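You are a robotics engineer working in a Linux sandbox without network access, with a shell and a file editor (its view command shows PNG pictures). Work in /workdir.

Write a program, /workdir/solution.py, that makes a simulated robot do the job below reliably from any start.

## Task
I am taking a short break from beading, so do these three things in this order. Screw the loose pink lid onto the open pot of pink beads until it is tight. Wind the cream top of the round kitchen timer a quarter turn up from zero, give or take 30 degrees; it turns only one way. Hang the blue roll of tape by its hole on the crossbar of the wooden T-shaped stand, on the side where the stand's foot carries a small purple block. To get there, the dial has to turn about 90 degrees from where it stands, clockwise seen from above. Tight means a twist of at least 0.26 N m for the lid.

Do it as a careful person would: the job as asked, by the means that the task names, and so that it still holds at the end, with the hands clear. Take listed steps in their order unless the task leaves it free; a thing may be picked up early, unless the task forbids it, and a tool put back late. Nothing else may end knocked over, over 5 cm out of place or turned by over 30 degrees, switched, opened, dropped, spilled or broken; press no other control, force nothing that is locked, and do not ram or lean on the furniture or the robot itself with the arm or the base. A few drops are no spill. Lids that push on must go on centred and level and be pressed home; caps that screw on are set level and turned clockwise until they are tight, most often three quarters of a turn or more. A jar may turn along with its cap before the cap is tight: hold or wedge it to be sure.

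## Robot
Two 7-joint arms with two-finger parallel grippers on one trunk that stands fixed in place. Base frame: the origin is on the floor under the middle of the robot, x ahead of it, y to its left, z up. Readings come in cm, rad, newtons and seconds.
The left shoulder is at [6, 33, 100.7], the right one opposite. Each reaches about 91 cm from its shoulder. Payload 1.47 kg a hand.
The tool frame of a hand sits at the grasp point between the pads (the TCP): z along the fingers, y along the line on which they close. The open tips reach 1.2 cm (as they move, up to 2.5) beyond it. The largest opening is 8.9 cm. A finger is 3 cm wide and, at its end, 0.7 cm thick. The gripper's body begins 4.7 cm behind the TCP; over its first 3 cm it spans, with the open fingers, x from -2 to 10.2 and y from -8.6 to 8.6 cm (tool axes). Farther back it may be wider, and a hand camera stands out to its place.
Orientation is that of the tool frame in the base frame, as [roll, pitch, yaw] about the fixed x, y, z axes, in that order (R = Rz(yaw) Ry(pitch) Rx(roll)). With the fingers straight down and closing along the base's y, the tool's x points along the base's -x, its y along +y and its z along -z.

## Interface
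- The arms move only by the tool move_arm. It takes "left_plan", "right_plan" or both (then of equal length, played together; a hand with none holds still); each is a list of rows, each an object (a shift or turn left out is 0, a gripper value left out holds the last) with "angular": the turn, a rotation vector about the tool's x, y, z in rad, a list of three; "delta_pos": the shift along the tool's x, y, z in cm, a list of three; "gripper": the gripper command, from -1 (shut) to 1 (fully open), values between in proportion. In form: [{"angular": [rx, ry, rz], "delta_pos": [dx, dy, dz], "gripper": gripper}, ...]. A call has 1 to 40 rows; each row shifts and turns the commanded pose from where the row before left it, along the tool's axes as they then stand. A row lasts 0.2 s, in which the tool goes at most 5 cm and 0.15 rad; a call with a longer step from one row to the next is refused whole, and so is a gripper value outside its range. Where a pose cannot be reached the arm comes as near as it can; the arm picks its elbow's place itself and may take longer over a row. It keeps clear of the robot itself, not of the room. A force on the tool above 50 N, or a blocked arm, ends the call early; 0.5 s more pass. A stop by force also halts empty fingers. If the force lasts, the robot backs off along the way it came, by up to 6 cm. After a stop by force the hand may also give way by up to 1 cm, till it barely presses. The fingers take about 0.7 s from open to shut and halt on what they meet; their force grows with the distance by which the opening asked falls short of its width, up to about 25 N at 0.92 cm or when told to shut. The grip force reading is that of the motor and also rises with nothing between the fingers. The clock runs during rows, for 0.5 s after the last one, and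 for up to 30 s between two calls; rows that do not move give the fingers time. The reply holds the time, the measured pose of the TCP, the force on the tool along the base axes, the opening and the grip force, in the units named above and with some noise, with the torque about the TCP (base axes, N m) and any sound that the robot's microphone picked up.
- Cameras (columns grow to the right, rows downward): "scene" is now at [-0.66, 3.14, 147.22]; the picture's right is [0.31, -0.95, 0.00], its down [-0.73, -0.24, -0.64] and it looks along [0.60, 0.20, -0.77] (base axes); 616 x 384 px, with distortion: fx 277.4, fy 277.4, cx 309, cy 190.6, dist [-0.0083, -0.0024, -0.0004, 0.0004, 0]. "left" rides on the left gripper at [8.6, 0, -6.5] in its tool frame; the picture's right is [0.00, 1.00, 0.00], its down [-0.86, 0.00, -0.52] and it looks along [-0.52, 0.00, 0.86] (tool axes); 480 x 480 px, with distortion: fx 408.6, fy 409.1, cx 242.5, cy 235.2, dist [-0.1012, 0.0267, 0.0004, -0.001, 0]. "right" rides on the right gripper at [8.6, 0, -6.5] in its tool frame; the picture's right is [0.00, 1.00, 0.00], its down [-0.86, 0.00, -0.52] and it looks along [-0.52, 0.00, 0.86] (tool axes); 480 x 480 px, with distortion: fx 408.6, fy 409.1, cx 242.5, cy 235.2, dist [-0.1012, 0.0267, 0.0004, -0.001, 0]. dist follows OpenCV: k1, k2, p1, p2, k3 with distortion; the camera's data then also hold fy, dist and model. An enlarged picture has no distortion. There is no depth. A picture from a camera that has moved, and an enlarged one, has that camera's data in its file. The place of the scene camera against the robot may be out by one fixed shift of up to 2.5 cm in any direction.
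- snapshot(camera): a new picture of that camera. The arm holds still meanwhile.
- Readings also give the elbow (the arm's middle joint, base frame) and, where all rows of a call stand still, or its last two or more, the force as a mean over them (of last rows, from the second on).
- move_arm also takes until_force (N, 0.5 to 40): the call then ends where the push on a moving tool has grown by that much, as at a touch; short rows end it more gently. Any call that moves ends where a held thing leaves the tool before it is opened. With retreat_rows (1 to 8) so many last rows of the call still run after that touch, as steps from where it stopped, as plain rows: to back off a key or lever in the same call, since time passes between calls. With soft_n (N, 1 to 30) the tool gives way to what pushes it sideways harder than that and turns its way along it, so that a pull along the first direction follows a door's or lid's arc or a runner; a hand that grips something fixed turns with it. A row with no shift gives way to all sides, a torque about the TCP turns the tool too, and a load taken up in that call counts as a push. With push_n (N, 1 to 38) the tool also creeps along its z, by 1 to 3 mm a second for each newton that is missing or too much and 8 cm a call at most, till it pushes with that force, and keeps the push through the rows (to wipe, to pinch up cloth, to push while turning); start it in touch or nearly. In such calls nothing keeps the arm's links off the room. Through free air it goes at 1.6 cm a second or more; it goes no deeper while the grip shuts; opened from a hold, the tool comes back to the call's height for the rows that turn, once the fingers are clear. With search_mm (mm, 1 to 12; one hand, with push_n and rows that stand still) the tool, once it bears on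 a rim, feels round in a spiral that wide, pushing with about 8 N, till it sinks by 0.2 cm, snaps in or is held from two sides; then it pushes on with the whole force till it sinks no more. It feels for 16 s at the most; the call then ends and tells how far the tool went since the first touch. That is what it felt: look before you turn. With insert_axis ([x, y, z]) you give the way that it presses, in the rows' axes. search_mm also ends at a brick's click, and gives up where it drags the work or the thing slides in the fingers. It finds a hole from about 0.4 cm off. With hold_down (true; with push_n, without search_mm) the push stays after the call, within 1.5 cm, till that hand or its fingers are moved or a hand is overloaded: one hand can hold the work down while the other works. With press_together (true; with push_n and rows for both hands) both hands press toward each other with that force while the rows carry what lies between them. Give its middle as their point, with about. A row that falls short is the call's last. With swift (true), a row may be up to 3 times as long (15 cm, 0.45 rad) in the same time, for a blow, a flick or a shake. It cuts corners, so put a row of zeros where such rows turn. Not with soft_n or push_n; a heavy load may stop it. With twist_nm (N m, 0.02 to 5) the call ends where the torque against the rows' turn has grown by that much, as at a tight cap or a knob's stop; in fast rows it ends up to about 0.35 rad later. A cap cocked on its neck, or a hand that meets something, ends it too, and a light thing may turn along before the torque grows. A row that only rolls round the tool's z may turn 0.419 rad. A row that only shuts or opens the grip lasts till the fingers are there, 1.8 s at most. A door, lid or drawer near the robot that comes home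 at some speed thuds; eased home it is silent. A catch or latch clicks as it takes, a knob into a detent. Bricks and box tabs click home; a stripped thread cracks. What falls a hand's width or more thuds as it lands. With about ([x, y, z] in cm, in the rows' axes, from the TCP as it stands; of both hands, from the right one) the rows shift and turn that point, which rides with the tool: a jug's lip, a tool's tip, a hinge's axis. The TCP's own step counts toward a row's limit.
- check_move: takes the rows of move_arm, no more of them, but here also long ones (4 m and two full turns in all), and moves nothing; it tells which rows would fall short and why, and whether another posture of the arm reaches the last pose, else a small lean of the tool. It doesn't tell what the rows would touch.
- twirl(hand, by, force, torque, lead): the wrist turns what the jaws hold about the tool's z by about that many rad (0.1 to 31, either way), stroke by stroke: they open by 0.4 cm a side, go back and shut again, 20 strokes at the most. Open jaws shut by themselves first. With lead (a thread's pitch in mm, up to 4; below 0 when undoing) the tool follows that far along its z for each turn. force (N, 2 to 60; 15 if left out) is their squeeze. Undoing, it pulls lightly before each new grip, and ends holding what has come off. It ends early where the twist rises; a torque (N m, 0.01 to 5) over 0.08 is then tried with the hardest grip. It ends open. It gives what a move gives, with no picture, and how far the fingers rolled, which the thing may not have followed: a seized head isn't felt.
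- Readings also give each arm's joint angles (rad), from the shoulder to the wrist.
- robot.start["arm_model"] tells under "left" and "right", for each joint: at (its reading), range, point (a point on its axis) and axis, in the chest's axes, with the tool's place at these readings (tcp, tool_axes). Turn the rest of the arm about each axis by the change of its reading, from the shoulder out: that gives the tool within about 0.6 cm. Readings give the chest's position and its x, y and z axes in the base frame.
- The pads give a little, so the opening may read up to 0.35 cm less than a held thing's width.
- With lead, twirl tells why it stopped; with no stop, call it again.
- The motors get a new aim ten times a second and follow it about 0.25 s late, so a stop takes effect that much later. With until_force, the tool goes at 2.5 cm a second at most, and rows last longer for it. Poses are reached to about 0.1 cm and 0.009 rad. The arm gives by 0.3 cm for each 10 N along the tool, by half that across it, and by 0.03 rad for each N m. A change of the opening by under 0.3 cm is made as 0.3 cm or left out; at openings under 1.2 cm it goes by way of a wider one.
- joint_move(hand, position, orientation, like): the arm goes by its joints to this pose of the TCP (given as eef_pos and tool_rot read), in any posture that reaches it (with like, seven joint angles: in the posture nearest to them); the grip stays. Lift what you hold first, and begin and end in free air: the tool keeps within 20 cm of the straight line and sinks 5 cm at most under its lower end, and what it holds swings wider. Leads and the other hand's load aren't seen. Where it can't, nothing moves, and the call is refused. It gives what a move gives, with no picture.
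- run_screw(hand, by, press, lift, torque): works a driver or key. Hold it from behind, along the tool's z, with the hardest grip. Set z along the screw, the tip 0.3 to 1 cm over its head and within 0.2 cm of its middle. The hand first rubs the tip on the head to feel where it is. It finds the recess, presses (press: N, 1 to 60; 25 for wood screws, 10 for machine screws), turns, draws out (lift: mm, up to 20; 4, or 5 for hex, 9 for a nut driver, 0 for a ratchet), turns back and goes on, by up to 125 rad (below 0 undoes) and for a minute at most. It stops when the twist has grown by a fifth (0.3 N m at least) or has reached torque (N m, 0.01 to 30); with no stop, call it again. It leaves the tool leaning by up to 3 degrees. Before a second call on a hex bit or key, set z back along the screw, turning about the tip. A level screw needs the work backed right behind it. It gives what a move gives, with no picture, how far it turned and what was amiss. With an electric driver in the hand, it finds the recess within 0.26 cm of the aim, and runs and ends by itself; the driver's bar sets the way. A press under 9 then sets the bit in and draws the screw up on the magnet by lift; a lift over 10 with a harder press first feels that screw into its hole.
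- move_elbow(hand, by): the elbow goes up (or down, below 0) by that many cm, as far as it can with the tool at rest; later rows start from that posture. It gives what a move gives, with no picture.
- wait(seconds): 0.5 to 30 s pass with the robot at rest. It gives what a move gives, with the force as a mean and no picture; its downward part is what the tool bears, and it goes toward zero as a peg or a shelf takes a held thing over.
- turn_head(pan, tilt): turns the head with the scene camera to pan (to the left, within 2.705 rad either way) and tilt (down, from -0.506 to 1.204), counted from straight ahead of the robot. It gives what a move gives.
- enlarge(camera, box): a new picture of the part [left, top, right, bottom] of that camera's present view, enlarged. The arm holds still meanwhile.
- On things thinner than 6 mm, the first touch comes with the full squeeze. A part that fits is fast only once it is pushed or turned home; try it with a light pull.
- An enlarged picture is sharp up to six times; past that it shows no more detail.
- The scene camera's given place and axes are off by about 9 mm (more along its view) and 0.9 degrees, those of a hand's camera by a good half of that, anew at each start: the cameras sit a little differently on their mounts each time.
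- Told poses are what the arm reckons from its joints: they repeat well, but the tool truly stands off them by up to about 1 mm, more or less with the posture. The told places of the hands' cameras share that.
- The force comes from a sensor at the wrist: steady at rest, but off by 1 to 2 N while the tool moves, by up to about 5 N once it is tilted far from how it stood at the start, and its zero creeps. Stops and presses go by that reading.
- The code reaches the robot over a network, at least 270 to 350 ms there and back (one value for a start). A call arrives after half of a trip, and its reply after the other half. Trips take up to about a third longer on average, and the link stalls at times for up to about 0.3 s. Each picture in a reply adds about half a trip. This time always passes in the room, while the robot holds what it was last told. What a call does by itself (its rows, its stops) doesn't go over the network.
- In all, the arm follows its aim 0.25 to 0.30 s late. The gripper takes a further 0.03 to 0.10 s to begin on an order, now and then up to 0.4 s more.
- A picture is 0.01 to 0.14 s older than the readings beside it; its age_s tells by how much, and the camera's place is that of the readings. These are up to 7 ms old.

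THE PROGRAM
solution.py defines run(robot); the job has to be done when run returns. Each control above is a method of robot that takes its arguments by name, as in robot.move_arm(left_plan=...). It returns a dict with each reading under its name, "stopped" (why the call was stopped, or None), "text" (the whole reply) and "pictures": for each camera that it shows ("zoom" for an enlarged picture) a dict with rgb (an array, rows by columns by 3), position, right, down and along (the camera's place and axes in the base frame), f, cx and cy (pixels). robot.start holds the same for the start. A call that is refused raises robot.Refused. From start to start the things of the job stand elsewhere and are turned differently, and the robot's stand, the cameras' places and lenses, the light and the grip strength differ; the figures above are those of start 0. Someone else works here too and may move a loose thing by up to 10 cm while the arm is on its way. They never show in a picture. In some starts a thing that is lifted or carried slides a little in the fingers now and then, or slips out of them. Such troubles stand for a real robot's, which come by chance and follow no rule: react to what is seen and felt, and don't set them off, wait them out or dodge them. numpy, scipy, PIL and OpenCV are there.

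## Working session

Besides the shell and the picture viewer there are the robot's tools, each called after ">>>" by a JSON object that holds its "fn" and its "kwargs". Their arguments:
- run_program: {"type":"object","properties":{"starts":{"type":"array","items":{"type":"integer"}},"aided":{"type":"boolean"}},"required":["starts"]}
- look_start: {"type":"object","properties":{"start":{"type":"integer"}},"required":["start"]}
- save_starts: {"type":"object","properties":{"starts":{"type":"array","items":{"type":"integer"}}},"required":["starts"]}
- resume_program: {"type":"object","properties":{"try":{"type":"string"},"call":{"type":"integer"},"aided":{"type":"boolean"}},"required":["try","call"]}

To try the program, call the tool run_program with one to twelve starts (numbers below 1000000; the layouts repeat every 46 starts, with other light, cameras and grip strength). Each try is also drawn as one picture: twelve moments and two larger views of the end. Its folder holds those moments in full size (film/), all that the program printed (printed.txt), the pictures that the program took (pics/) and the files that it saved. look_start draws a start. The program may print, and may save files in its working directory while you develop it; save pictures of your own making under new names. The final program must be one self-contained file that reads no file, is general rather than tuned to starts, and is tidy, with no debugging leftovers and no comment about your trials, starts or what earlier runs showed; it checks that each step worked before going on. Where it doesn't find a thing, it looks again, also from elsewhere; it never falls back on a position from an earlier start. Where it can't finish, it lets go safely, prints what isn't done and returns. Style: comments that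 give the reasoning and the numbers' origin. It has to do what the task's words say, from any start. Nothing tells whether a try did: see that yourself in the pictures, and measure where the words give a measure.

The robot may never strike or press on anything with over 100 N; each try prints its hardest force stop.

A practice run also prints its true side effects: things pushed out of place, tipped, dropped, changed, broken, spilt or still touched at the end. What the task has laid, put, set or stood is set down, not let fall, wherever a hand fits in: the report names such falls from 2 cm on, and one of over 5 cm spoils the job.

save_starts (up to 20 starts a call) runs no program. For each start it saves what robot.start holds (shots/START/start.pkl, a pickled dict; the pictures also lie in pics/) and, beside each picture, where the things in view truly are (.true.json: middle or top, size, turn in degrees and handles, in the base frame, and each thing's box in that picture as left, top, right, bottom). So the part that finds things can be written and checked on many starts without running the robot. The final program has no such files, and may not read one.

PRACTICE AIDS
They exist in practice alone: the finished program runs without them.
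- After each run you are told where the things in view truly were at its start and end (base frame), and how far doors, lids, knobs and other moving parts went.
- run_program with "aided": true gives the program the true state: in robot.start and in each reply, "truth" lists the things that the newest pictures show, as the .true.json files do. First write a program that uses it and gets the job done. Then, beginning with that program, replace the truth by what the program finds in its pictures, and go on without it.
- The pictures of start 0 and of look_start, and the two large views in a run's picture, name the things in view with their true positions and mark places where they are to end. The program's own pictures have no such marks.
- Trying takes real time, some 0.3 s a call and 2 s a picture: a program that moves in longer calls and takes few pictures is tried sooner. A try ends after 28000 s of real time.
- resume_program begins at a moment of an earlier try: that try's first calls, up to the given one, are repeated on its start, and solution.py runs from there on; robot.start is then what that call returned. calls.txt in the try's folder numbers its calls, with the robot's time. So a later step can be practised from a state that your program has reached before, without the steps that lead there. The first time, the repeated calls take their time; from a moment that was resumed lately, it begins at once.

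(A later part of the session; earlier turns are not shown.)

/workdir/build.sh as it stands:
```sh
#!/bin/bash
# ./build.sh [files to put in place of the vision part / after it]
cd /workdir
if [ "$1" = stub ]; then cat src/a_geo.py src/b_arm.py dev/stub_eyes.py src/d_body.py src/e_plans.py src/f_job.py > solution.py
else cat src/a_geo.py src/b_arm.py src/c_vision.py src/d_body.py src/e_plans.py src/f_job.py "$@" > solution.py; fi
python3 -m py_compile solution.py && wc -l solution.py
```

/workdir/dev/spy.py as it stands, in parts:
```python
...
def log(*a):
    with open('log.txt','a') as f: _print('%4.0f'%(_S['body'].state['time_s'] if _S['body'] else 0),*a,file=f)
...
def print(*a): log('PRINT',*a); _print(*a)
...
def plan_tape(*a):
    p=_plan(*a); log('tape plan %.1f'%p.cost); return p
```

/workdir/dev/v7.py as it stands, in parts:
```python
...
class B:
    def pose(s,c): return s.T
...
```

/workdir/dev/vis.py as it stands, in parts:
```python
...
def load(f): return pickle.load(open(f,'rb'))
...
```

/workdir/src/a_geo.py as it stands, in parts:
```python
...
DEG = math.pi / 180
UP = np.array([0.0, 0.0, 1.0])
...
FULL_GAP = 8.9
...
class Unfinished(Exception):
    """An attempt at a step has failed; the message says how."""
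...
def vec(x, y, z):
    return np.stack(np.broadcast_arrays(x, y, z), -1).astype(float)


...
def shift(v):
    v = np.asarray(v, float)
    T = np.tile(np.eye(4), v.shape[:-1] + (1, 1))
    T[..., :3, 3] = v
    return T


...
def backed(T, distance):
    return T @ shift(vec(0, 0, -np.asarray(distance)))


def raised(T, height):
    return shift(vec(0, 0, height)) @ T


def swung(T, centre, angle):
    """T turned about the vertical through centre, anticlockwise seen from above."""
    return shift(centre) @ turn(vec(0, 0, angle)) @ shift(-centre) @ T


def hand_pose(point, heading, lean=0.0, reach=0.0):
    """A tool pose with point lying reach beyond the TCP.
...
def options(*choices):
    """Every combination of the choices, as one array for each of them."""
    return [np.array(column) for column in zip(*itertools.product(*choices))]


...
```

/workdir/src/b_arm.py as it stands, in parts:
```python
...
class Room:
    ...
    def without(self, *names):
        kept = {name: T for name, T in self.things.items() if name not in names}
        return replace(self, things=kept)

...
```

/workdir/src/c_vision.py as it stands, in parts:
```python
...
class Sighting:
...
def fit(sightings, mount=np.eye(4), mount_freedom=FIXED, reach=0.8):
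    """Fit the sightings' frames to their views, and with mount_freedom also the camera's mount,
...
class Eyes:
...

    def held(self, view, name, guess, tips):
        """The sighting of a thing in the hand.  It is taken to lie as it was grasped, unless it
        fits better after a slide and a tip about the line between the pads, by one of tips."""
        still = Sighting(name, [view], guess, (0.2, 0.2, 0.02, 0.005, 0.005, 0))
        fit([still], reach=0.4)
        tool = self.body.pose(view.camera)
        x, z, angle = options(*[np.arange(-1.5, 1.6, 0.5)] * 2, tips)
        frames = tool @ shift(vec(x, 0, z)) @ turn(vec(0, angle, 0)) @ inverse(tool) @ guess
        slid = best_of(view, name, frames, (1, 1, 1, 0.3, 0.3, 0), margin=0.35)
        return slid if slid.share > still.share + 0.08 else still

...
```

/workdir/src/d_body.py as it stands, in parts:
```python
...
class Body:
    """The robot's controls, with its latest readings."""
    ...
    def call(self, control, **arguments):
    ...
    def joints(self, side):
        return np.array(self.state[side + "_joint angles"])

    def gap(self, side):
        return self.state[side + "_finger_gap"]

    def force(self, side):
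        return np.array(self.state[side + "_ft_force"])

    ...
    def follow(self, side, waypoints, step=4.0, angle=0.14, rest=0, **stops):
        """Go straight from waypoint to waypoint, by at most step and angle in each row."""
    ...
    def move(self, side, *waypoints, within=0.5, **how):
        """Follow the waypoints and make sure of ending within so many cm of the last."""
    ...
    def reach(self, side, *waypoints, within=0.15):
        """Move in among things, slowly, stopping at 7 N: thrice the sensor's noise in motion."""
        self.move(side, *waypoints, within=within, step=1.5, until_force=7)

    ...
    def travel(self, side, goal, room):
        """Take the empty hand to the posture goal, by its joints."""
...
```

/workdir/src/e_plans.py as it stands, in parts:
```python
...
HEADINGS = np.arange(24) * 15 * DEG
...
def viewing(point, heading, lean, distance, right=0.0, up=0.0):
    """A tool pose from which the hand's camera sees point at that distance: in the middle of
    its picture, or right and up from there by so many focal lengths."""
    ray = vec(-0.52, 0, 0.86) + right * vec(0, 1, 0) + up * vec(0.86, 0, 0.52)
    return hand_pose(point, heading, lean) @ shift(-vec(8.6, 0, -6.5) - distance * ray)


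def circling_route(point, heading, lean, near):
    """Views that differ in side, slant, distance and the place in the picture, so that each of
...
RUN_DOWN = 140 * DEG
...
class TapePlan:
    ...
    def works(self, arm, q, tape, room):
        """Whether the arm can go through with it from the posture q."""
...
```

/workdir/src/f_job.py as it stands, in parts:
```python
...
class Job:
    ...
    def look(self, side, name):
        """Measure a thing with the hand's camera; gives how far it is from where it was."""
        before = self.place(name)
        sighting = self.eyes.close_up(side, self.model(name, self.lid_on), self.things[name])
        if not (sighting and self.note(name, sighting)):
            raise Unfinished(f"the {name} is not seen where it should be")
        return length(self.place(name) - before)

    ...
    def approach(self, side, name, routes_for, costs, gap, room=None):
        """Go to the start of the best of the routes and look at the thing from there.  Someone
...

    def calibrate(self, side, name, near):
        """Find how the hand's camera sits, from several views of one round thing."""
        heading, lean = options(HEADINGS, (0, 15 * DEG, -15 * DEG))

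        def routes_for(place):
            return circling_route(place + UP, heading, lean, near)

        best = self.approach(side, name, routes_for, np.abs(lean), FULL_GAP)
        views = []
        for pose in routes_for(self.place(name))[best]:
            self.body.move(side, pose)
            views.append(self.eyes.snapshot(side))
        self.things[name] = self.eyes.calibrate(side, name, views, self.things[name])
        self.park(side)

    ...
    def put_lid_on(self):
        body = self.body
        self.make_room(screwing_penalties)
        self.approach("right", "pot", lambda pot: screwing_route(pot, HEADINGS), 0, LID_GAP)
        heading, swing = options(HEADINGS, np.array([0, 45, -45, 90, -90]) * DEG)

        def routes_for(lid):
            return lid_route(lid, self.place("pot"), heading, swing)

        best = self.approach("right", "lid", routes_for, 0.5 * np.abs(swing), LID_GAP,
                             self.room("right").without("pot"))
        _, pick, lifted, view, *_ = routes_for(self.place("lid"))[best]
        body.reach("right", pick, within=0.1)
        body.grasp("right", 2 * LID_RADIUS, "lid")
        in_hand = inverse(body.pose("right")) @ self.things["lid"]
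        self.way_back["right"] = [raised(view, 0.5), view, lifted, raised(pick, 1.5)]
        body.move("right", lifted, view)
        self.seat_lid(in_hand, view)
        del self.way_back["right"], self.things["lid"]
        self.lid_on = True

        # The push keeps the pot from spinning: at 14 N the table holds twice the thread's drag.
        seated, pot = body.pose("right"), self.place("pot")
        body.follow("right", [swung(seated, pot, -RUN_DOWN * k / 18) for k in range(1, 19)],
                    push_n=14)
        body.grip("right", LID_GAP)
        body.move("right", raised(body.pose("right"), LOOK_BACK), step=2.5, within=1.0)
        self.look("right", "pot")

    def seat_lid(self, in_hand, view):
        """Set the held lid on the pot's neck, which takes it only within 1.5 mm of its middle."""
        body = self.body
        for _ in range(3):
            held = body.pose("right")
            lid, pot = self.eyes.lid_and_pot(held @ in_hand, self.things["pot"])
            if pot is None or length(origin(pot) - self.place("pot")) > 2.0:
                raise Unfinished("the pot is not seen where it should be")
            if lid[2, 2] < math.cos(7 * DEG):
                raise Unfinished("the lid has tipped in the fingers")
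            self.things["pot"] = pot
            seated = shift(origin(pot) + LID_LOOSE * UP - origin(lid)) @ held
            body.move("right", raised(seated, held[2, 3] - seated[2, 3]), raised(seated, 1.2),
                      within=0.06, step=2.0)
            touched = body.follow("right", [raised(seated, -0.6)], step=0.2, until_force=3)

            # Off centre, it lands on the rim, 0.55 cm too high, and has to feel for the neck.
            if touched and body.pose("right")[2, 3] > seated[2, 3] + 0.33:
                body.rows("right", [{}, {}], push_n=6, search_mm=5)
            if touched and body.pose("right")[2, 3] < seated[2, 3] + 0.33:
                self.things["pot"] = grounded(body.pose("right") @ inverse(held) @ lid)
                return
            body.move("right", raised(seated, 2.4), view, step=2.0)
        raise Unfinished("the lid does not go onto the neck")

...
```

```bash
cd /workdir && python3 - <<'E'
p='src/f_job.py'; s=open(p).read()
s=s.replace('''    def calibrate(self, side, name, near):
        """Find how the hand's camera sits, from several views of one round thing."""
        heading, lean = options(HEADINGS, (0, 15 * DEG, -15 * DEG))

        def routes_for(place):
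            return circling_route(place + UP, heading, lean, near)

        best = self.approach(side, name, routes_for, np.abs(lean), FULL_GAP)
''','''    def calibrate(self, side, name, near):
        """Find how the hand's camera sits, from several views of one round thing, taken from
        as near as its neighbours allow."""
        heading, lean, farther = options(HEADINGS, (0, 15 * DEG, -15 * DEG), (0, 3, 6, 10))

        def routes_for(place):
            return circling_route(place + UP, heading, lean, near + farther)

        best = self.approach(side, name, routes_for, np.abs(lean) + 0.5 * farther, FULL_GAP)
''')
s=s.replace('''        for _ in range(3):
            room = self.room("left").without("tape")
            plan = plan_tape(arm, self.things["tape"], room)
            body.travel("left", plan.posture, self.room("left"))
            if self.look("left", "tape") < 2.0 and plan.works(arm, body.joints("left"),
                                                              self.things["tape"], room):
                break
        else:
            raise Unfinished("the tape does not stay in its place")
        tape = self.things["tape"]
        body.move("left", backed(tape @ plan.pick, 6.0))
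        body.reach("left", tape @ plan.pick)
''','''        for _ in range(3):
            room = self.room("left").without("tape")
            plan = plan_tape(arm, self.things["tape"], room)
            body.travel("left", plan.posture, self.room("left"))
            if self.look("left", "tape") < 2.0 and plan.works(arm, body.joints("left"),
                                                              self.things["tape"], room):
                body.move("left", backed(self.things["tape"] @ plan.pick, 6.0))
                if self.look("left", "tape") < 1.0:
                    break
                body.move("left", raised(body.pose("left"), 5.0))
        else:
            raise Unfinished("the tape does not stay in its place")
        tape = self.things["tape"]
        body.reach("left", tape @ plan.pick)
''')
open(p,'w').write(s)
p='src/e_plans.py'; s=open(p).read()
s=s.replace('''    ray = vec(-0.52, 0, 0.86) + right * vec(0, 1, 0) + up * vec(0.86, 0, 0.52)
    return hand_pose(point, heading, lean) @ shift(-vec(8.6, 0, -6.5) - distance * ray)
''','''    ray = vec(-0.52, 0, 0.86) + right * vec(0, 1, 0) + up * vec(0.86, 0, 0.52)
    camera = vec(8.6, 0, -6.5)
    return hand_pose(point, heading, lean) @ shift(-camera - np.multiply.outer(distance, ray))
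''')
open(p,'w').write(s)
p='src/c_vision.py'; s=open(p).read()
s=s.replace('''    def held(self, view, name, guess, tips):
        """The sighting of a thing in the hand.  It is taken to lie as it was grasped, unless it
        fits better after a slide and a tip about the line between the pads, by one of tips."""
        still = Sighting(name, [view], guess, (0.2, 0.2, 0.02, 0.005, 0.005, 0))
        fit([still], reach=0.4)
''','''    def held(self, view, name, guess, tips):
        """The sighting of a thing in the hand.  It is taken to lie as it was grasped, unless it
        fits better after a slide and a tip about the line between the pads, by one of tips."""
        still = Sighting(name, [view], guess, (0.2, 0.2, 0.02, 0.005, 0.005, 0))
        fit([still], reach=0.4)
        if still.share > {"lid": 0.85, "tape": 0.68}[name]:     # the fingers hide the rest
            return still
''')
open(p,'w').write(s)
E
./build.sh dev/spy.py; cat dev/mock.py
```

```text
1845 solution.py
"""kinematic mock: runs the Job's planning on layouts (true or random), reporting failures"""
import sys,time,io,contextlib,traceback
sys.path.insert(0,'/workdir/dev')
import lay
for f in ('a_geo','b_arm','d_body','e_plans','f_job'): exec(compile(open(f'/workdir/src/{f}.py').read(),f,'exec'))
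def log(*a): pass
class Refused(Exception): pass
class Mock:
    Refused=Refused
    def __init__(s,st,W):
        s.start=dict(st); s.W=W; s.arms={h:Arm(st,h) for h in ('left','right')}; s.q={h:np.array(st[h+'_joint angles']) for h in s.arms}
        s.gap={h:8.9 for h in s.arms}; s.t=0; s.held={}; s.turned=0; s.press={h:None for h in s.arms}; s.jm=0; s.minclear=99; s.moves=[]
    def T(s,h): return s.arms[h].pose(s.q[h][None])[0]
    def rep(s,stopped=None):
        r={'time_s':s.t,'stopped':stopped}
        for h in s.arms:
            T=s.T(h); r[h+'_eef_pos']=origin(T).tolist(); r[h+'_tool_rot']=Rotation.from_matrix(T[:3,:3]).as_euler('xyz').tolist()
            r[h+'_joint angles']=s.q[h].tolist(); r[h+'_finger_gap']=s.gap[h]
            r[h+'_ft_force']=[0,0,0 if s.press[h] is None else 33*(s.press[h]-T[2,3])]
            r[h+'_torque']=[0,0,max(0,s.turned/DEG-255)*0.015 if s.held.get(h,('',))[0]=='lid' else 0]
        return r
    def turn_head(s,**k): return s.rep()
    def joint_move(s,hand,position,orientation,like):
        s.q[hand]=np.array(like); s.t+=2; s.jm+=1; return s.rep()
    def move_arm(s,left_plan=None,right_plan=None,until_force=None,**k):
        h='left' if left_plan else 'right'; T=s.T(h); s.t+=0.85
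        for r in left_plan or right_plan:
            s.t+=0.2
            if 'gripper' in r:
                g=(r['gripper']+1)*8.9/2; s.t+=1
                if g==0:
                    tip=origin(backed(T,-2.2)); d={n:length(tip-origin(s.W[n])-z*UP) for n,z in (('pot',2.4),('lid',0.1),('timer',4.3))}
                    d['tape']=abs(length(tip-origin(s.W['tape']))-4.5); n=min(d,key=d.get)
                    if d[n]>1.3: print('missed',d); s.gap[h]=0; continue
                    s.gap[h]={'pot':5.15,'lid':4.9,'timer':6.15,'tape':2.2}[n]; s.held[h]=(n,inverse(T)@s.W[n])
                    if n=='timer': s.press[h]=T[2,3]
                    if n=='pot' and h=='right': s.moves.append(origin(s.W['pot'])[:2].round())
                else:
                    s.gap[h]=g; s.held.pop(h,None); s.press[h]=None
            if 'delta_pos' in r:
                assert length(np.array(r['delta_pos']))<=5 and length(np.array(r['angular']))<=0.15,r
                N=T@shift(r['delta_pos'])@turn(r['angular']); n=s.held.get(h,('',))[0]
                if n=='lid' and length(origin(s.W['lid']-s.W['pot'])[:2])<0.3:
                    if until_force and (N@s.held[h][1])[2,3]<TABLE+5.35: return s.rep('force')
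                    if s.W['lid'][2,3]<TABLE+5.7: s.turned-=rotvec_of(N@inverse(T))[2]
                if n=='pot' and until_force and (N@s.held[h][1])[2,3]<TABLE-0.05: return s.rep('force')
                q,ok=s.arms[h].solve(s.q[h][None],N[None],10); s.q[h]=q[0]; T=N
                if n and n!='timer':
                    new=s.T(h)@s.held[h][1]
                    if n=='pot' and s.turned>1: s.W['lid']=new@inverse(s.W['pot'])@s.W['lid']
                    s.W[n]=new
        return s.rep()
class Tab:
    def __init__(s,e): s.e=e
    def to_clutter(s,p): return np.full(p.shape[:-1],50.0)
    def to_unusable(s,p): return p[...,0]-s.e
class Eyes:
    def __init__(s,body): s.W=body.robot.W
    def true(s,n):
        T=s.W[n.split()[-1]]; return T if n=='stand' else shift([T[0,3],T[1,3],TABLE])
    def survey(s,names,things): return [s.true(n) for n in names]
    def snapshot(s,side): pass
    def close_up(s,side,n,g): return s.true(n)
    def calibrate(s,side,n,p,g): return s.true(n)
    def align_head(s,t): pass
    def table(s,t): return Tab(min(s.W['lid'][0,3]-10,s.W['tape'][0,3]-5))
    def lid_and_pot(s,lid,pot): return s.true('pot'),s.W['lid']
    def tape_and_stand(s,t,st): return t,s.W['stand']
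    def tape_hangs(s,st): return True
def rand_layout(seed):
    g=np.random.default_rng(seed)
    while True:
        d=g.uniform(-18,6); u=g.uniform
        L={'pot':[u(52,72)+d,u(-40,8)],'lid':[58+d,u(-30,-20)],'timer':[u(56,82),u(-34,13)],'tape':[u(50,66)+d,u(16,47)],'stand':[u(57,80)+d,u(-2,26),u(-3.14,3.14)]}
        R={'pot':4.5,'lid':4,'timer':6,'tape':6,'stand':9}
        if all(np.hypot(L[a][0]-L[b][0],L[a][1]-L[b][1])>R[a]+R[b] for a in L for b in L if a<b): return L
if __name__=='__main__':
  for s in eval(sys.argv[1]):
    L=lay.layout(s) if s<20 else rand_layout(s)
    if s in (1,2,6,8,9,11,15): L['lid']=[{2:38}.get(s,56),-22 if s not in (9,15) else -32]
    W={k:shift([*v[:2],TABLE]) for k,v in L.items()}; W['stand']=W['stand']@turn([0,0,L['stand'][2]])
    m=Mock(lay.start(s%20),W); t=time.time(); b=io.StringIO()
    with contextlib.redirect_stdout(b):
        try: run(m)
        except Exception: traceback.print_exc(file=b,limit=-3)
    out=[l for l in b.getvalue().split('\n') if l and not l.startswith(('seat','tight '))]
    out=[l.split(' False')[0] if l.startswith('hang') else ' '.join(l.split()[:3]) if l.startswith('wound') else l for l in out]
    bad=not out or not out[-1].startswith('hang ')
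    if bad or len(sys.argv)<3: print(s,'%ds jm%d cpu%d'%(m.t,m.jm,time.time()-t),[x.tolist() for x in m.moves],'|'.join(out),{k:np.round(v,1).tolist() for k,v in L.items()} if bad else '',flush=True)
```

>>> {"fn": "run_program", "kwargs": {"starts": [5,8,61,107,16,17,18,19], "aided": true}}

```text
start 5: the program ran to its end; ended at 321 s after 185 calls; force stops 0; side effects: none; picture: runs/026_start5/film.png
truly, at the start (base frame, cm): pink bead pot middle [57.1, -2.0, 78.0], turned 99.0 degrees; dial middle [65.1, -32.4, 79.8], turned to 0.0 degrees (shut 0.0, open 355.0); masking tape middle [61.3, 33.2, 76.2], turned -2.0 degrees; stand's bar top [70.3, 18.5, 92.8], turned 58.0 degrees; lid middle [58.0, -30.0, 75.6], turned -90.0 degrees
truly, at the end (base frame, cm): pink bead pot middle [58.0, -2.4, 78.0], turned 77.0 degrees; dial middle [65.1, -32.5, 79.8], turned to 90.8 degrees (shut 0.0, open 355.0); masking tape middle [70.9, 19.6, 88.9], turned -21.0 degrees; stand's bar top [70.3, 18.6, 92.8], turned 58.0 degrees
truly, parts that move: dial turns from 0 (shut) to 355 (open) degrees: 0 at the start, 0 to 97.5 on the way, 90.8 at the end; tool drawer slides from 0 (shut) to 280 (open) mm: 0 at the start, 0 to 0 on the way, 0 at the end; band drawer slides from 0 (shut) to 280 (open) mm: 0 at the start, 0 to 0 on the way, 0 at the end
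All is done.

start 8: the program ran to its end; ended at 304 s after 176 calls; force stops 0; side effects: none; picture: runs/026_start8/film.png
truly, at the start (base frame, cm): pink bead pot middle [54.7, -32.9, 78.0], turned -160.0 degrees; dial middle [67.8, -26.3, 79.8], turned to 0.0 degrees (shut 0.0, open 355.0); masking tape middle [59.6, 44.5, 76.2], turned -146.0 degrees; stand's bar top [58.6, 11.5, 92.8], turned -168.0 degrees; bracelet stand middle [63.5, 12.5, 85.1], turned -168.0 degrees; loom base middle [61.1, 10.3, 76.8], turned -168.0 degrees
truly, at the end (base frame, cm): pink bead pot middle [55.3, -32.8, 78.0], turned 179.0 degrees; dial middle [67.8, -26.4, 79.8], turned to 94.9 degrees (shut 0.0, open 355.0); masking tape middle [58.2, 11.3, 88.9], turned -62.0 degrees; stand's bar top [58.6, 11.4, 92.8], turned -168.0 degrees
truly, parts that move: dial turns from 0 (shut) to 355 (open) degrees: 0 at the start, 0 to 101.8 on the way, 94.9 at the end; tool drawer slides from 0 (shut) to 280 (open) mm: 0 at the start, 0 to 0 on the way, 0 at the end; kitchen scale tare button slides from 0 (shut) to 2 (open) mm: -0 at the start, -0 to -0 on the way, -0 at the end; band drawer slides from 0 (shut) to 280 (open) mm: 0 at the start, 0 to 0 on the way, 0 at the end
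All is done.

start 61: the program ran to its end; ended at 314 s after 174 calls; force stops 0; side effects: none; picture: runs/026_start61/film.png
truly, at the start (base frame, cm): pink bead pot middle [65.7, -23.5, 78.0], turned 149.0 degrees; dial middle [65.5, 6.5, 79.8], turned to 0.0 degrees (shut 0.0, open 355.0); masking tape middle [48.1, 25.1, 76.2], turned 21.0 degrees; stand's bar top [75.4, 26.9, 92.8], turned 95.0 degrees; kitchen timer middle [65.5, 6.5, 76.7], turned -73.0 degrees; bracelet stand middle [75.8, 21.9, 85.1], turned 95.0 degrees
truly, at the end (base frame, cm): pink bead pot middle [65.9, -23.6, 78.0], turned 136.0 degrees; dial middle [65.2, 6.3, 79.8], turned to 95.8 degrees (shut 0.0, open 355.0); masking tape middle [75.3, 27.5, 89.0], turned 18.0 degrees; stand's bar top [75.4, 26.9, 92.8], turned 95.0 degrees
truly, parts that move: dial turns from 0 (shut) to 355 (open) degrees: 0 at the start, 0 to 103.2 on the way, 95.8 at the end; tool drawer slides from 0 (shut) to 280 (open) mm: 0 at the start, 0 to 0 on the way, 0 at the end; band drawer slides from 0 (shut) to 280 (open) mm: 0 at the start, 0 to 0 on the way, 0 at the end; band box lid turns from 0 (shut) to 115 (open) degrees: 115 at the start, 115 to 115 on the way, 115 at the end; kitchen scale tare button slides from 0 (shut) to 2 (open) mm: -0 at the start, -0 to -0 on the way, -0 at the end
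All is done.

start 107: the program ran to its end; ended at 333 s after 183 calls; force stops 0; side effects: none; picture: runs/026_start107/film.png
truly, at the start (base frame, cm): pink bead pot middle [65.7, -23.5, 78.0], turned 149.0 degrees; dial middle [65.5, 6.5, 79.8], turned to 0.0 degrees (shut 0.0, open 355.0); masking tape middle [48.1, 25.1, 76.2], turned 21.0 degrees; stand's bar top [75.4, 26.9, 92.8], turned 95.0 degrees; kitchen timer middle [65.5, 6.5, 76.7], turned -73.0 degrees; bracelet stand middle [75.8, 21.9, 85.1], turned 95.0 degrees; loom base middle [73.9, 24.6, 76.8], turned 95.0 degrees
truly, at the end (base frame, cm): pink bead pot middle [65.9, -23.6, 78.0], turned 135.0 degrees; dial middle [65.0, 6.5, 79.8], turned to 88.6 degrees (shut 0.0, open 355.0); masking tape middle [75.4, 27.7, 89.0], turned 21.0 degrees; stand's bar top [75.4, 26.9, 92.8], turned 95.0 degrees
truly, parts that move: dial turns from 0 (shut) to 355 (open) degrees: 0 at the start, 0 to 98.2 on the way, 88.6 at the end; tool drawer slides from 0 (shut) to 280 (open) mm: 0 at the start, 0 to 0 on the way, 0 at the end; band drawer slides from 0 (shut) to 280 (open) mm: 0 at the start, 0 to 0 on the way, 0 at the end; band box lid turns from 0 (shut) to 115 (open) degrees: 115 at the start, 115 to 115 on the way, 115 at the end; kitchen scale tare button slides from 0 (shut) to 2 (open) mm: -0 at the start, -0 to -0 on the way, -0 at the end
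All is done.

start 16: the program ran to its end; ended at 325 s after 186 calls; force stops 0; side effects: none; picture: runs/026_start16/film.png
truly, at the start (base frame, cm): pink bead pot middle [54.4, -13.3, 78.0], turned -159.0 degrees; dial middle [59.7, 1.9, 79.8], turned to 0.0 degrees (shut 0.0, open 355.0); masking tape middle [67.3, 29.9, 76.2], turned 109.0 degrees; stand's bar top [82.5, 20.0, 92.8], turned -84.0 degrees; kitchen timer middle [59.7, 1.9, 76.7], turned -44.0 degrees; lid middle [63.0, -25.0, 75.6], turned -90.0 degrees
truly, at the end (base frame, cm): pink bead pot middle [54.9, -13.5, 78.0], turned -179.0 degrees; dial middle [59.6, 1.6, 79.8], turned to 92.1 degrees (shut 0.0, open 355.0); masking tape middle [82.5, 19.4, 89.0], turned -9.0 degrees; stand's bar top [82.5, 20.0, 92.8], turned -84.0 degrees
truly, parts that move: dial turns from 0 (shut) to 355 (open) degrees: 0 at the start, 0 to 99.5 on the way, 92.1 at the end; tool drawer slides from 0 (shut) to 280 (open) mm: 0 at the start, 0 to 0 on the way, 0 at the end; band drawer slides from 0 (shut) to 280 (open) mm: 0 at the start, 0 to 0 on the way, 0 at the end
All is done.

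start 17: the program ran to its end; ended at 338 s after 192 calls; force stops 0; side effects: none; picture: runs/026_start17/film.png
truly, at the start (base frame, cm): pink bead pot middle [58.0, 8.4, 78.0], turned 143.0 degrees; dial middle [75.9, -30.0, 79.8], turned to 0.0 degrees (shut 0.0, open 355.0); masking tape middle [67.3, 39.6, 76.2], turned 56.0 degrees; stand's bar top [74.4, 22.2, 92.8], turned 141.0 degrees; lid middle [58.0, -25.0, 75.6], turned -90.0 degrees; loose blue loom band middle [74.4, -17.2, 75.1]; loose blue loom band middle [76.5, -15.0, 75.1]; loose blue loom band middle [74.9, -21.0, 75.1]; loose blue loom band middle [76.8, -16.9, 75.2]; loose blue loom band middle [77.5, -18.8, 75.1]; loose blue loom band middle [76.7, -21.1, 75.1]; loom base middle [75.1, 19.5, 76.8], turned 141.0 degrees; loose blue loom band middle [78.1, -17.9, 75.1]; bracelet stand middle [78.3, 19.0, 85.1], turned 141.0 degrees; tool drawer middle [64.2, -23.0, 65.1], slid to 0.0 (shut 0.0, open 28.0)
truly, at the end (base frame, cm): pink bead pot middle [58.3, 8.7, 78.0], turned 119.0 degrees; dial middle [75.8, -29.9, 79.8], turned to 93.6 degrees (shut 0.0, open 355.0); masking tape middle [74.0, 22.5, 89.0], turned 39.0 degrees; stand's bar top [74.4, 22.2, 92.8], turned 141.0 degrees
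truly, parts that move: dial turns from 0 (shut) to 355 (open) degrees: 0 at the start, 0 to 102.9 on the way, 93.6 at the end; tool drawer slides from 0 (shut) to 280 (open) mm: 0 at the start, 0 to 0 on the way, 0 at the end; band drawer slides from 0 (shut) to 280 (open) mm: 0 at the start, 0 to 0 on the way, 0 at the end
All is done.

start 18: the program ran to its end; ended at 380 s after 216 calls; force stops 0; side effects: none; picture: runs/026_start18/film.png
truly, at the start (base frame, cm): pink bead pot middle [66.3, -18.2, 78.0], turned 89.0 degrees; dial middle [58.0, -1.8, 79.8], turned to 0.0 degrees (shut 0.0, open 355.0); masking tape middle [66.2, 43.1, 76.2], turned 158.0 degrees; stand's bar top [76.5, 22.2, 92.8], turned 79.0 degrees; kitchen timer middle [58.0, -1.8, 76.7], turned 28.0 degrees; lid middle [58.0, -25.0, 75.6], turned -90.0 degrees; bracelet stand middle [75.6, 17.3, 85.1], turned 79.0 degrees; loose blue loom band middle [74.4, -17.1, 75.1]; loose blue loom band middle [74.9, -21.0, 75.1]; loom base middle [74.5, 20.4, 76.8], turned 79.0 degrees; loose blue loom band middle [76.5, -15.0, 75.1]; loose blue loom band middle [76.8, -16.9, 75.2]; loose blue loom band middle [76.7, -21.1, 75.1]; loose blue loom band middle [77.5, -18.8, 75.1]; loose blue loom band middle [78.1, -17.9, 75.1]; tool drawer middle [64.2, -23.0, 65.1], slid to 0.0 (shut 0.0, open 28.0)
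truly, at the end (base frame, cm): pink bead pot middle [66.1, -18.5, 78.0], turned 62.0 degrees; dial middle [58.2, -2.0, 79.8], turned to 87.9 degrees (shut 0.0, open 355.0); masking tape middle [76.5, 22.6, 88.9], turned -176.0 degrees; stand's bar top [76.5, 22.2, 92.8], turned 79.0 degrees
truly, parts that move: dial turns from 0 (shut) to 355 (open) degrees: 0 at the start, 0 to 97.4 on the way, 87.9 at the end; tool drawer slides from 0 (shut) to 280 (open) mm: 0 at the start, 0 to 0 on the way, 0 at the end; kitchen scale tare button slides from 0 (shut) to 2 (open) mm: -0 at the start, -0 to -0 on the way, -0 at the end; band drawer slides from 0 (shut) to 280 (open) mm: 0 at the start, 0 to 0 on the way, 0 at the end; band box lid turns from 0 (shut) to 115 (open) degrees: 115 at the start, 115 to 115 on the way, 115 at the end
All is done.

start 19: the program ran to its end; ended at 381 s after 210 calls; force stops 0; side effects: none; picture: runs/026_start19/film.png
truly, at the start (base frame, cm): pink bead pot middle [56.5, -38.7, 78.0], turned -18.0 degrees; dial middle [77.7, -26.4, 79.8], turned to 0.0 degrees (shut 0.0, open 355.0); masking tape middle [52.0, 26.2, 76.2], turned 168.0 degrees; stand's bar top [58.4, 2.8, 92.8], turned 88.0 degrees; bracelet stand middle [58.2, -2.2, 85.1], turned 88.0 degrees; loom base middle [56.6, 0.7, 76.8], turned 88.0 degrees; lid middle [58.0, -25.0, 75.6], turned -90.0 degrees; loose blue loom band middle [74.4, -17.2, 75.1]; loose blue loom band middle [76.5, -15.0, 75.1]; loose blue loom band middle [74.9, -21.0, 75.1]; loom hook middle [83.8, 0.8, 75.3], turned 48.0 degrees; kitchen timer middle [77.7, -26.4, 76.7], turned 80.0 degrees
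truly, at the end (base frame, cm): pink bead pot middle [57.1, -39.1, 78.0], turned -41.0 degrees; dial middle [77.7, -26.3, 79.8], turned to 91.1 degrees (shut 0.0, open 355.0); masking tape middle [58.5, 3.5, 89.0], turned 163.0 degrees; stand's bar top [58.4, 2.8, 92.8], turned 88.0 degrees
truly, parts that move: dial turns from 0 (shut) to 355 (open) degrees: 0 at the start, 0 to 99.2 on the way, 91.1 at the end; tool drawer slides from 0 (shut) to 280 (open) mm: 0 at the start, 0 to 0 on the way, 0 at the end; band drawer slides from 0 (shut) to 280 (open) mm: 0 at the start, 0 to 0 on the way, 0 at the end
All is done.
```

```bash
cd /workdir && grep -h "grasp left tape" runs/02[456]*/log.txt | awk '{print $5,$6}' | tr '\n' ';'; grep -lE "SEARCH" runs/026*/log.txt; cat > dev/x1.py <<'E'

def run(robot):
    import pickle
    st=pickle.load(open('/workdir/shots/15/start.pkl','rb')); st.update({k:v for k,v in robot.start.items() if k!='arm_model'})
    class R:
        start=st; Refused=robot.Refused
        def __getattr__(s,k): return getattr(robot,k)
    b=Body(R()); T=b.pose('left'); print('f0',b.force('left'),b.state['left_torque'],b.gap('left'))
    try:
        b.move('left',raised(T,2.0),step=1)
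        for k in range(6):
            r=b.call('wait',seconds=2); p=b.call('snapshot',camera='left')
            t=[t for t in p['truth'] if t['name']=='masking tape'][0]
            print(r['time_s'],r['stopped'],b.force('left'),b.state['left_torque'],b.gap('left'),t['centre'],t['tilt'])
        for k in range(4):
            b.move('left',raised(T,9.0),raised(T,2.0),step=4.8); p=b.call('snapshot',camera='left')
            t=[t for t in p['truth'] if t['name']=='masking tape'][0]
            print(b.state['time_s'],b.gap('left'),t['centre'],t['tilt'])
    except Unfinished as e: print(e,b.state['text'][:600])
E
./build.sh dev/x1.py
```

```text
2.07 25.2;2.2 20.4;2.13 28.0;2.12 26.0;2.12 27.6;2.11 27.8;2.13 23.3;2.11 25.9;2.08 22.6;2.04 22.9;2.08 22.9;2.11 27.0;2.07 20.4;2.12 27.8;2.11 28.0;2.15 27.9;2.16 23.8;2.11 20.9;2.13 27.7;2.12 23.1;2.2 28.0;2.11 20.4;2.11 24.3;runs/026_start17/log.txt
runs/026_start18/log.txt
runs/026_start5/log.txt
1787 solution.py
```

>>> {"fn": "resume_program", "kwargs": {"try": "025_start15", "call": 188, "aided": true}}

```text
start 15: the program ran to its end; ended at 338 s after 18 calls; force stops 0; side effects: masking tape is still touched; picture: runs/027_start15/film.png
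truly, at the start (base frame, cm): pink bead pot middle [65.7, -23.5, 78.0], turned 149.0 degrees; dial middle [65.5, 6.5, 79.8], turned to 0.0 degrees (shut 0.0, open 355.0); masking tape middle [48.1, 25.1, 76.2], turned 21.0 degrees; kitchen timer middle [65.5, 6.5, 76.7], turned -72.0 degrees; bracelet stand middle [75.8, 21.9, 85.1], turned 95.0 degrees; loom base middle [73.9, 24.6, 76.8], turned 95.0 degrees
truly, at the end (base frame, cm): pink bead pot middle [66.1, -23.3, 78.0], turned 135.0 degrees; dial middle [65.6, 6.3, 79.8], turned to 85.2 degrees (shut 0.0, open 355.0); masking tape middle [57.6, 23.2, 76.2], turned 17.0 degrees; stand's bar top [75.4, 26.9, 92.8], turned 95.0 degrees; kitchen timer middle [65.6, 6.3, 76.7], turned -78.0 degrees; bracelet stand middle [75.8, 21.9, 85.1], turned 95.0 degrees; band drawer middle [59.2, 48.0, 65.1], slid to 0.0 (shut 0.0, open 28.0); loom hook middle [78.8, 5.8, 75.3], turned 48.0 degrees; peg loom middle [91.0, 21.7, 76.1], turned 81.0 degrees; unfinished fishtail bracelet middle [88.4, 7.9, 75.4]; tool drawer middle [59.2, -18.0, 65.1], slid to 0.0 (shut 0.0, open 28.0)
truly, parts that move: dial turns from 0 (shut) to 355 (open) degrees: 0 at the start, 0 to 96.8 on the way, 85.2 at the end; tool drawer slides from 0 (shut) to 280 (open) mm: 0 at the start, 0 to 0 on the way, 0 at the end; band drawer slides from 0 (shut) to 280 (open) mm: 0 at the start, 0 to 0 on the way, 0 at the end; kitchen scale tare button slides from 0 (shut) to 2 (open) mm: -0 at the start, -0 to -0 on the way, -0 at the end
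f0 [0.6 0.1 0.9] [0.02, 0.1, 0.0] 2.08
314.2 None [ 0.7  0.1 -0.5] [-0.01, 0.14, 0.03] 2.08 [56.4, 23.1, 78.2] 0
317.6 None [ 0.5  0.  -0.4] [0.0, 0.11, 0.03] 2.08 [56.4, 23.1, 78.2] 0
320.9 None [ 0.6  0.  -0.5] [0.01, 0.12, 0.03] 2.08 [56.4, 23.1, 78.2] 0
324.2 None [ 0.6  0.  -0.6] [0.02, 0.12, 0.04] 2.08 [56.4, 23.1, 78.2] 0
327.5 None [ 0.6 -0.1 -0.4] [0.0, 0.12, 0.03] 2.08 [56.4, 23.1, 78.2] 0
330.8 None [ 0.5  0.  -0.5] [0.02, 0.12, 0.03] 2.08 [56.4, 23.1, 78.2] 0
333.1 2.08 [56.4, 23.1, 78.2] 0
335.4 2.04 [56.6, 23.3, 76.3] 0
it slipped from the fingers time_s: 338.2
left_eef_pos: [52.11, 22.62, 80.3]
left_tool_rot: [-3.141, -0.386, 1.569]
left_ft_force: [0.2, 0.4, 1.4]
left_torque: [-0.01, 0.09, 0.03]
left_finger_gap: 0.0
left_grasp_force: 18.7
left_joint angles: [0.386, 0.356, -0.026, 2.093, -0.457, 0.89, 2.255]
left_elbow: [20.1, 27.41, 126.3]
right_eef_pos: [24.01, -61.97, 111.99]
right_tool_rot: [-3.141, -0.003, -1.813]
right_ft_force: [-0.9, 0.7, 0.0]
right_torque: [-0.1, -0.14, 0.0]
right_finger_gap: 6.28
right_grasp_force: 0.0
right_joint angles: [-0.419, -0.506, -0.424, 2.026, -0.204, 1.581, 1.016]
right_elbow: [-4.02, -30.9, 128.71]
```

```bash
cd /workdir && python3 - <<'E'
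p='src/f_job.py'; s=open(p).read()
s=s.replace('''        body.follow("right", [swung(seated, pot, -RUN_DOWN * k / 18) for k in range(1, 19)],
                    push_n=14)
''','''        turns = [swung(seated, pot, -RUN_DOWN * k / 18) for k in range(1, 19)]
        body.follow("right", [seated] * 5 + turns, push_n=14)
''')
open(p,'w').write(s)
E
./build.sh dev/spy.py
cat > dev/sum.sh <<'E'
#!/bin/bash
# short digest of runs: dev/sum.sh 028
for d in /workdir/runs/$1_start*; do
echo "$(basename $d): srch $(grep -c SEARCH $d/log.txt) potmv $(grep -c 'POT MOVED' $d/log.txt) tw $(grep stroke $d/log.txt | tail -1 | sed -E 's/.*stroke \[([^],]*),.* ([^ ]*)\] \[.*/\1..\2/') held $(grep 'held' $d/log.txt | grep -v stop | awk '{printf "%s:%s ",$4,$5}') hang $(grep hangs $d/log.txt | tail -1 | cut -c16-) low $(grep -E 'see [0-9]+ (left|right)' $d/log.txt | awk '$6<0.7{printf "%s:%s ",$5,$6}') $(grep -E 'WRONG' $d/log.txt)"
done
E
chmod +x dev/sum.sh
```

```text
1845 solution.py
```

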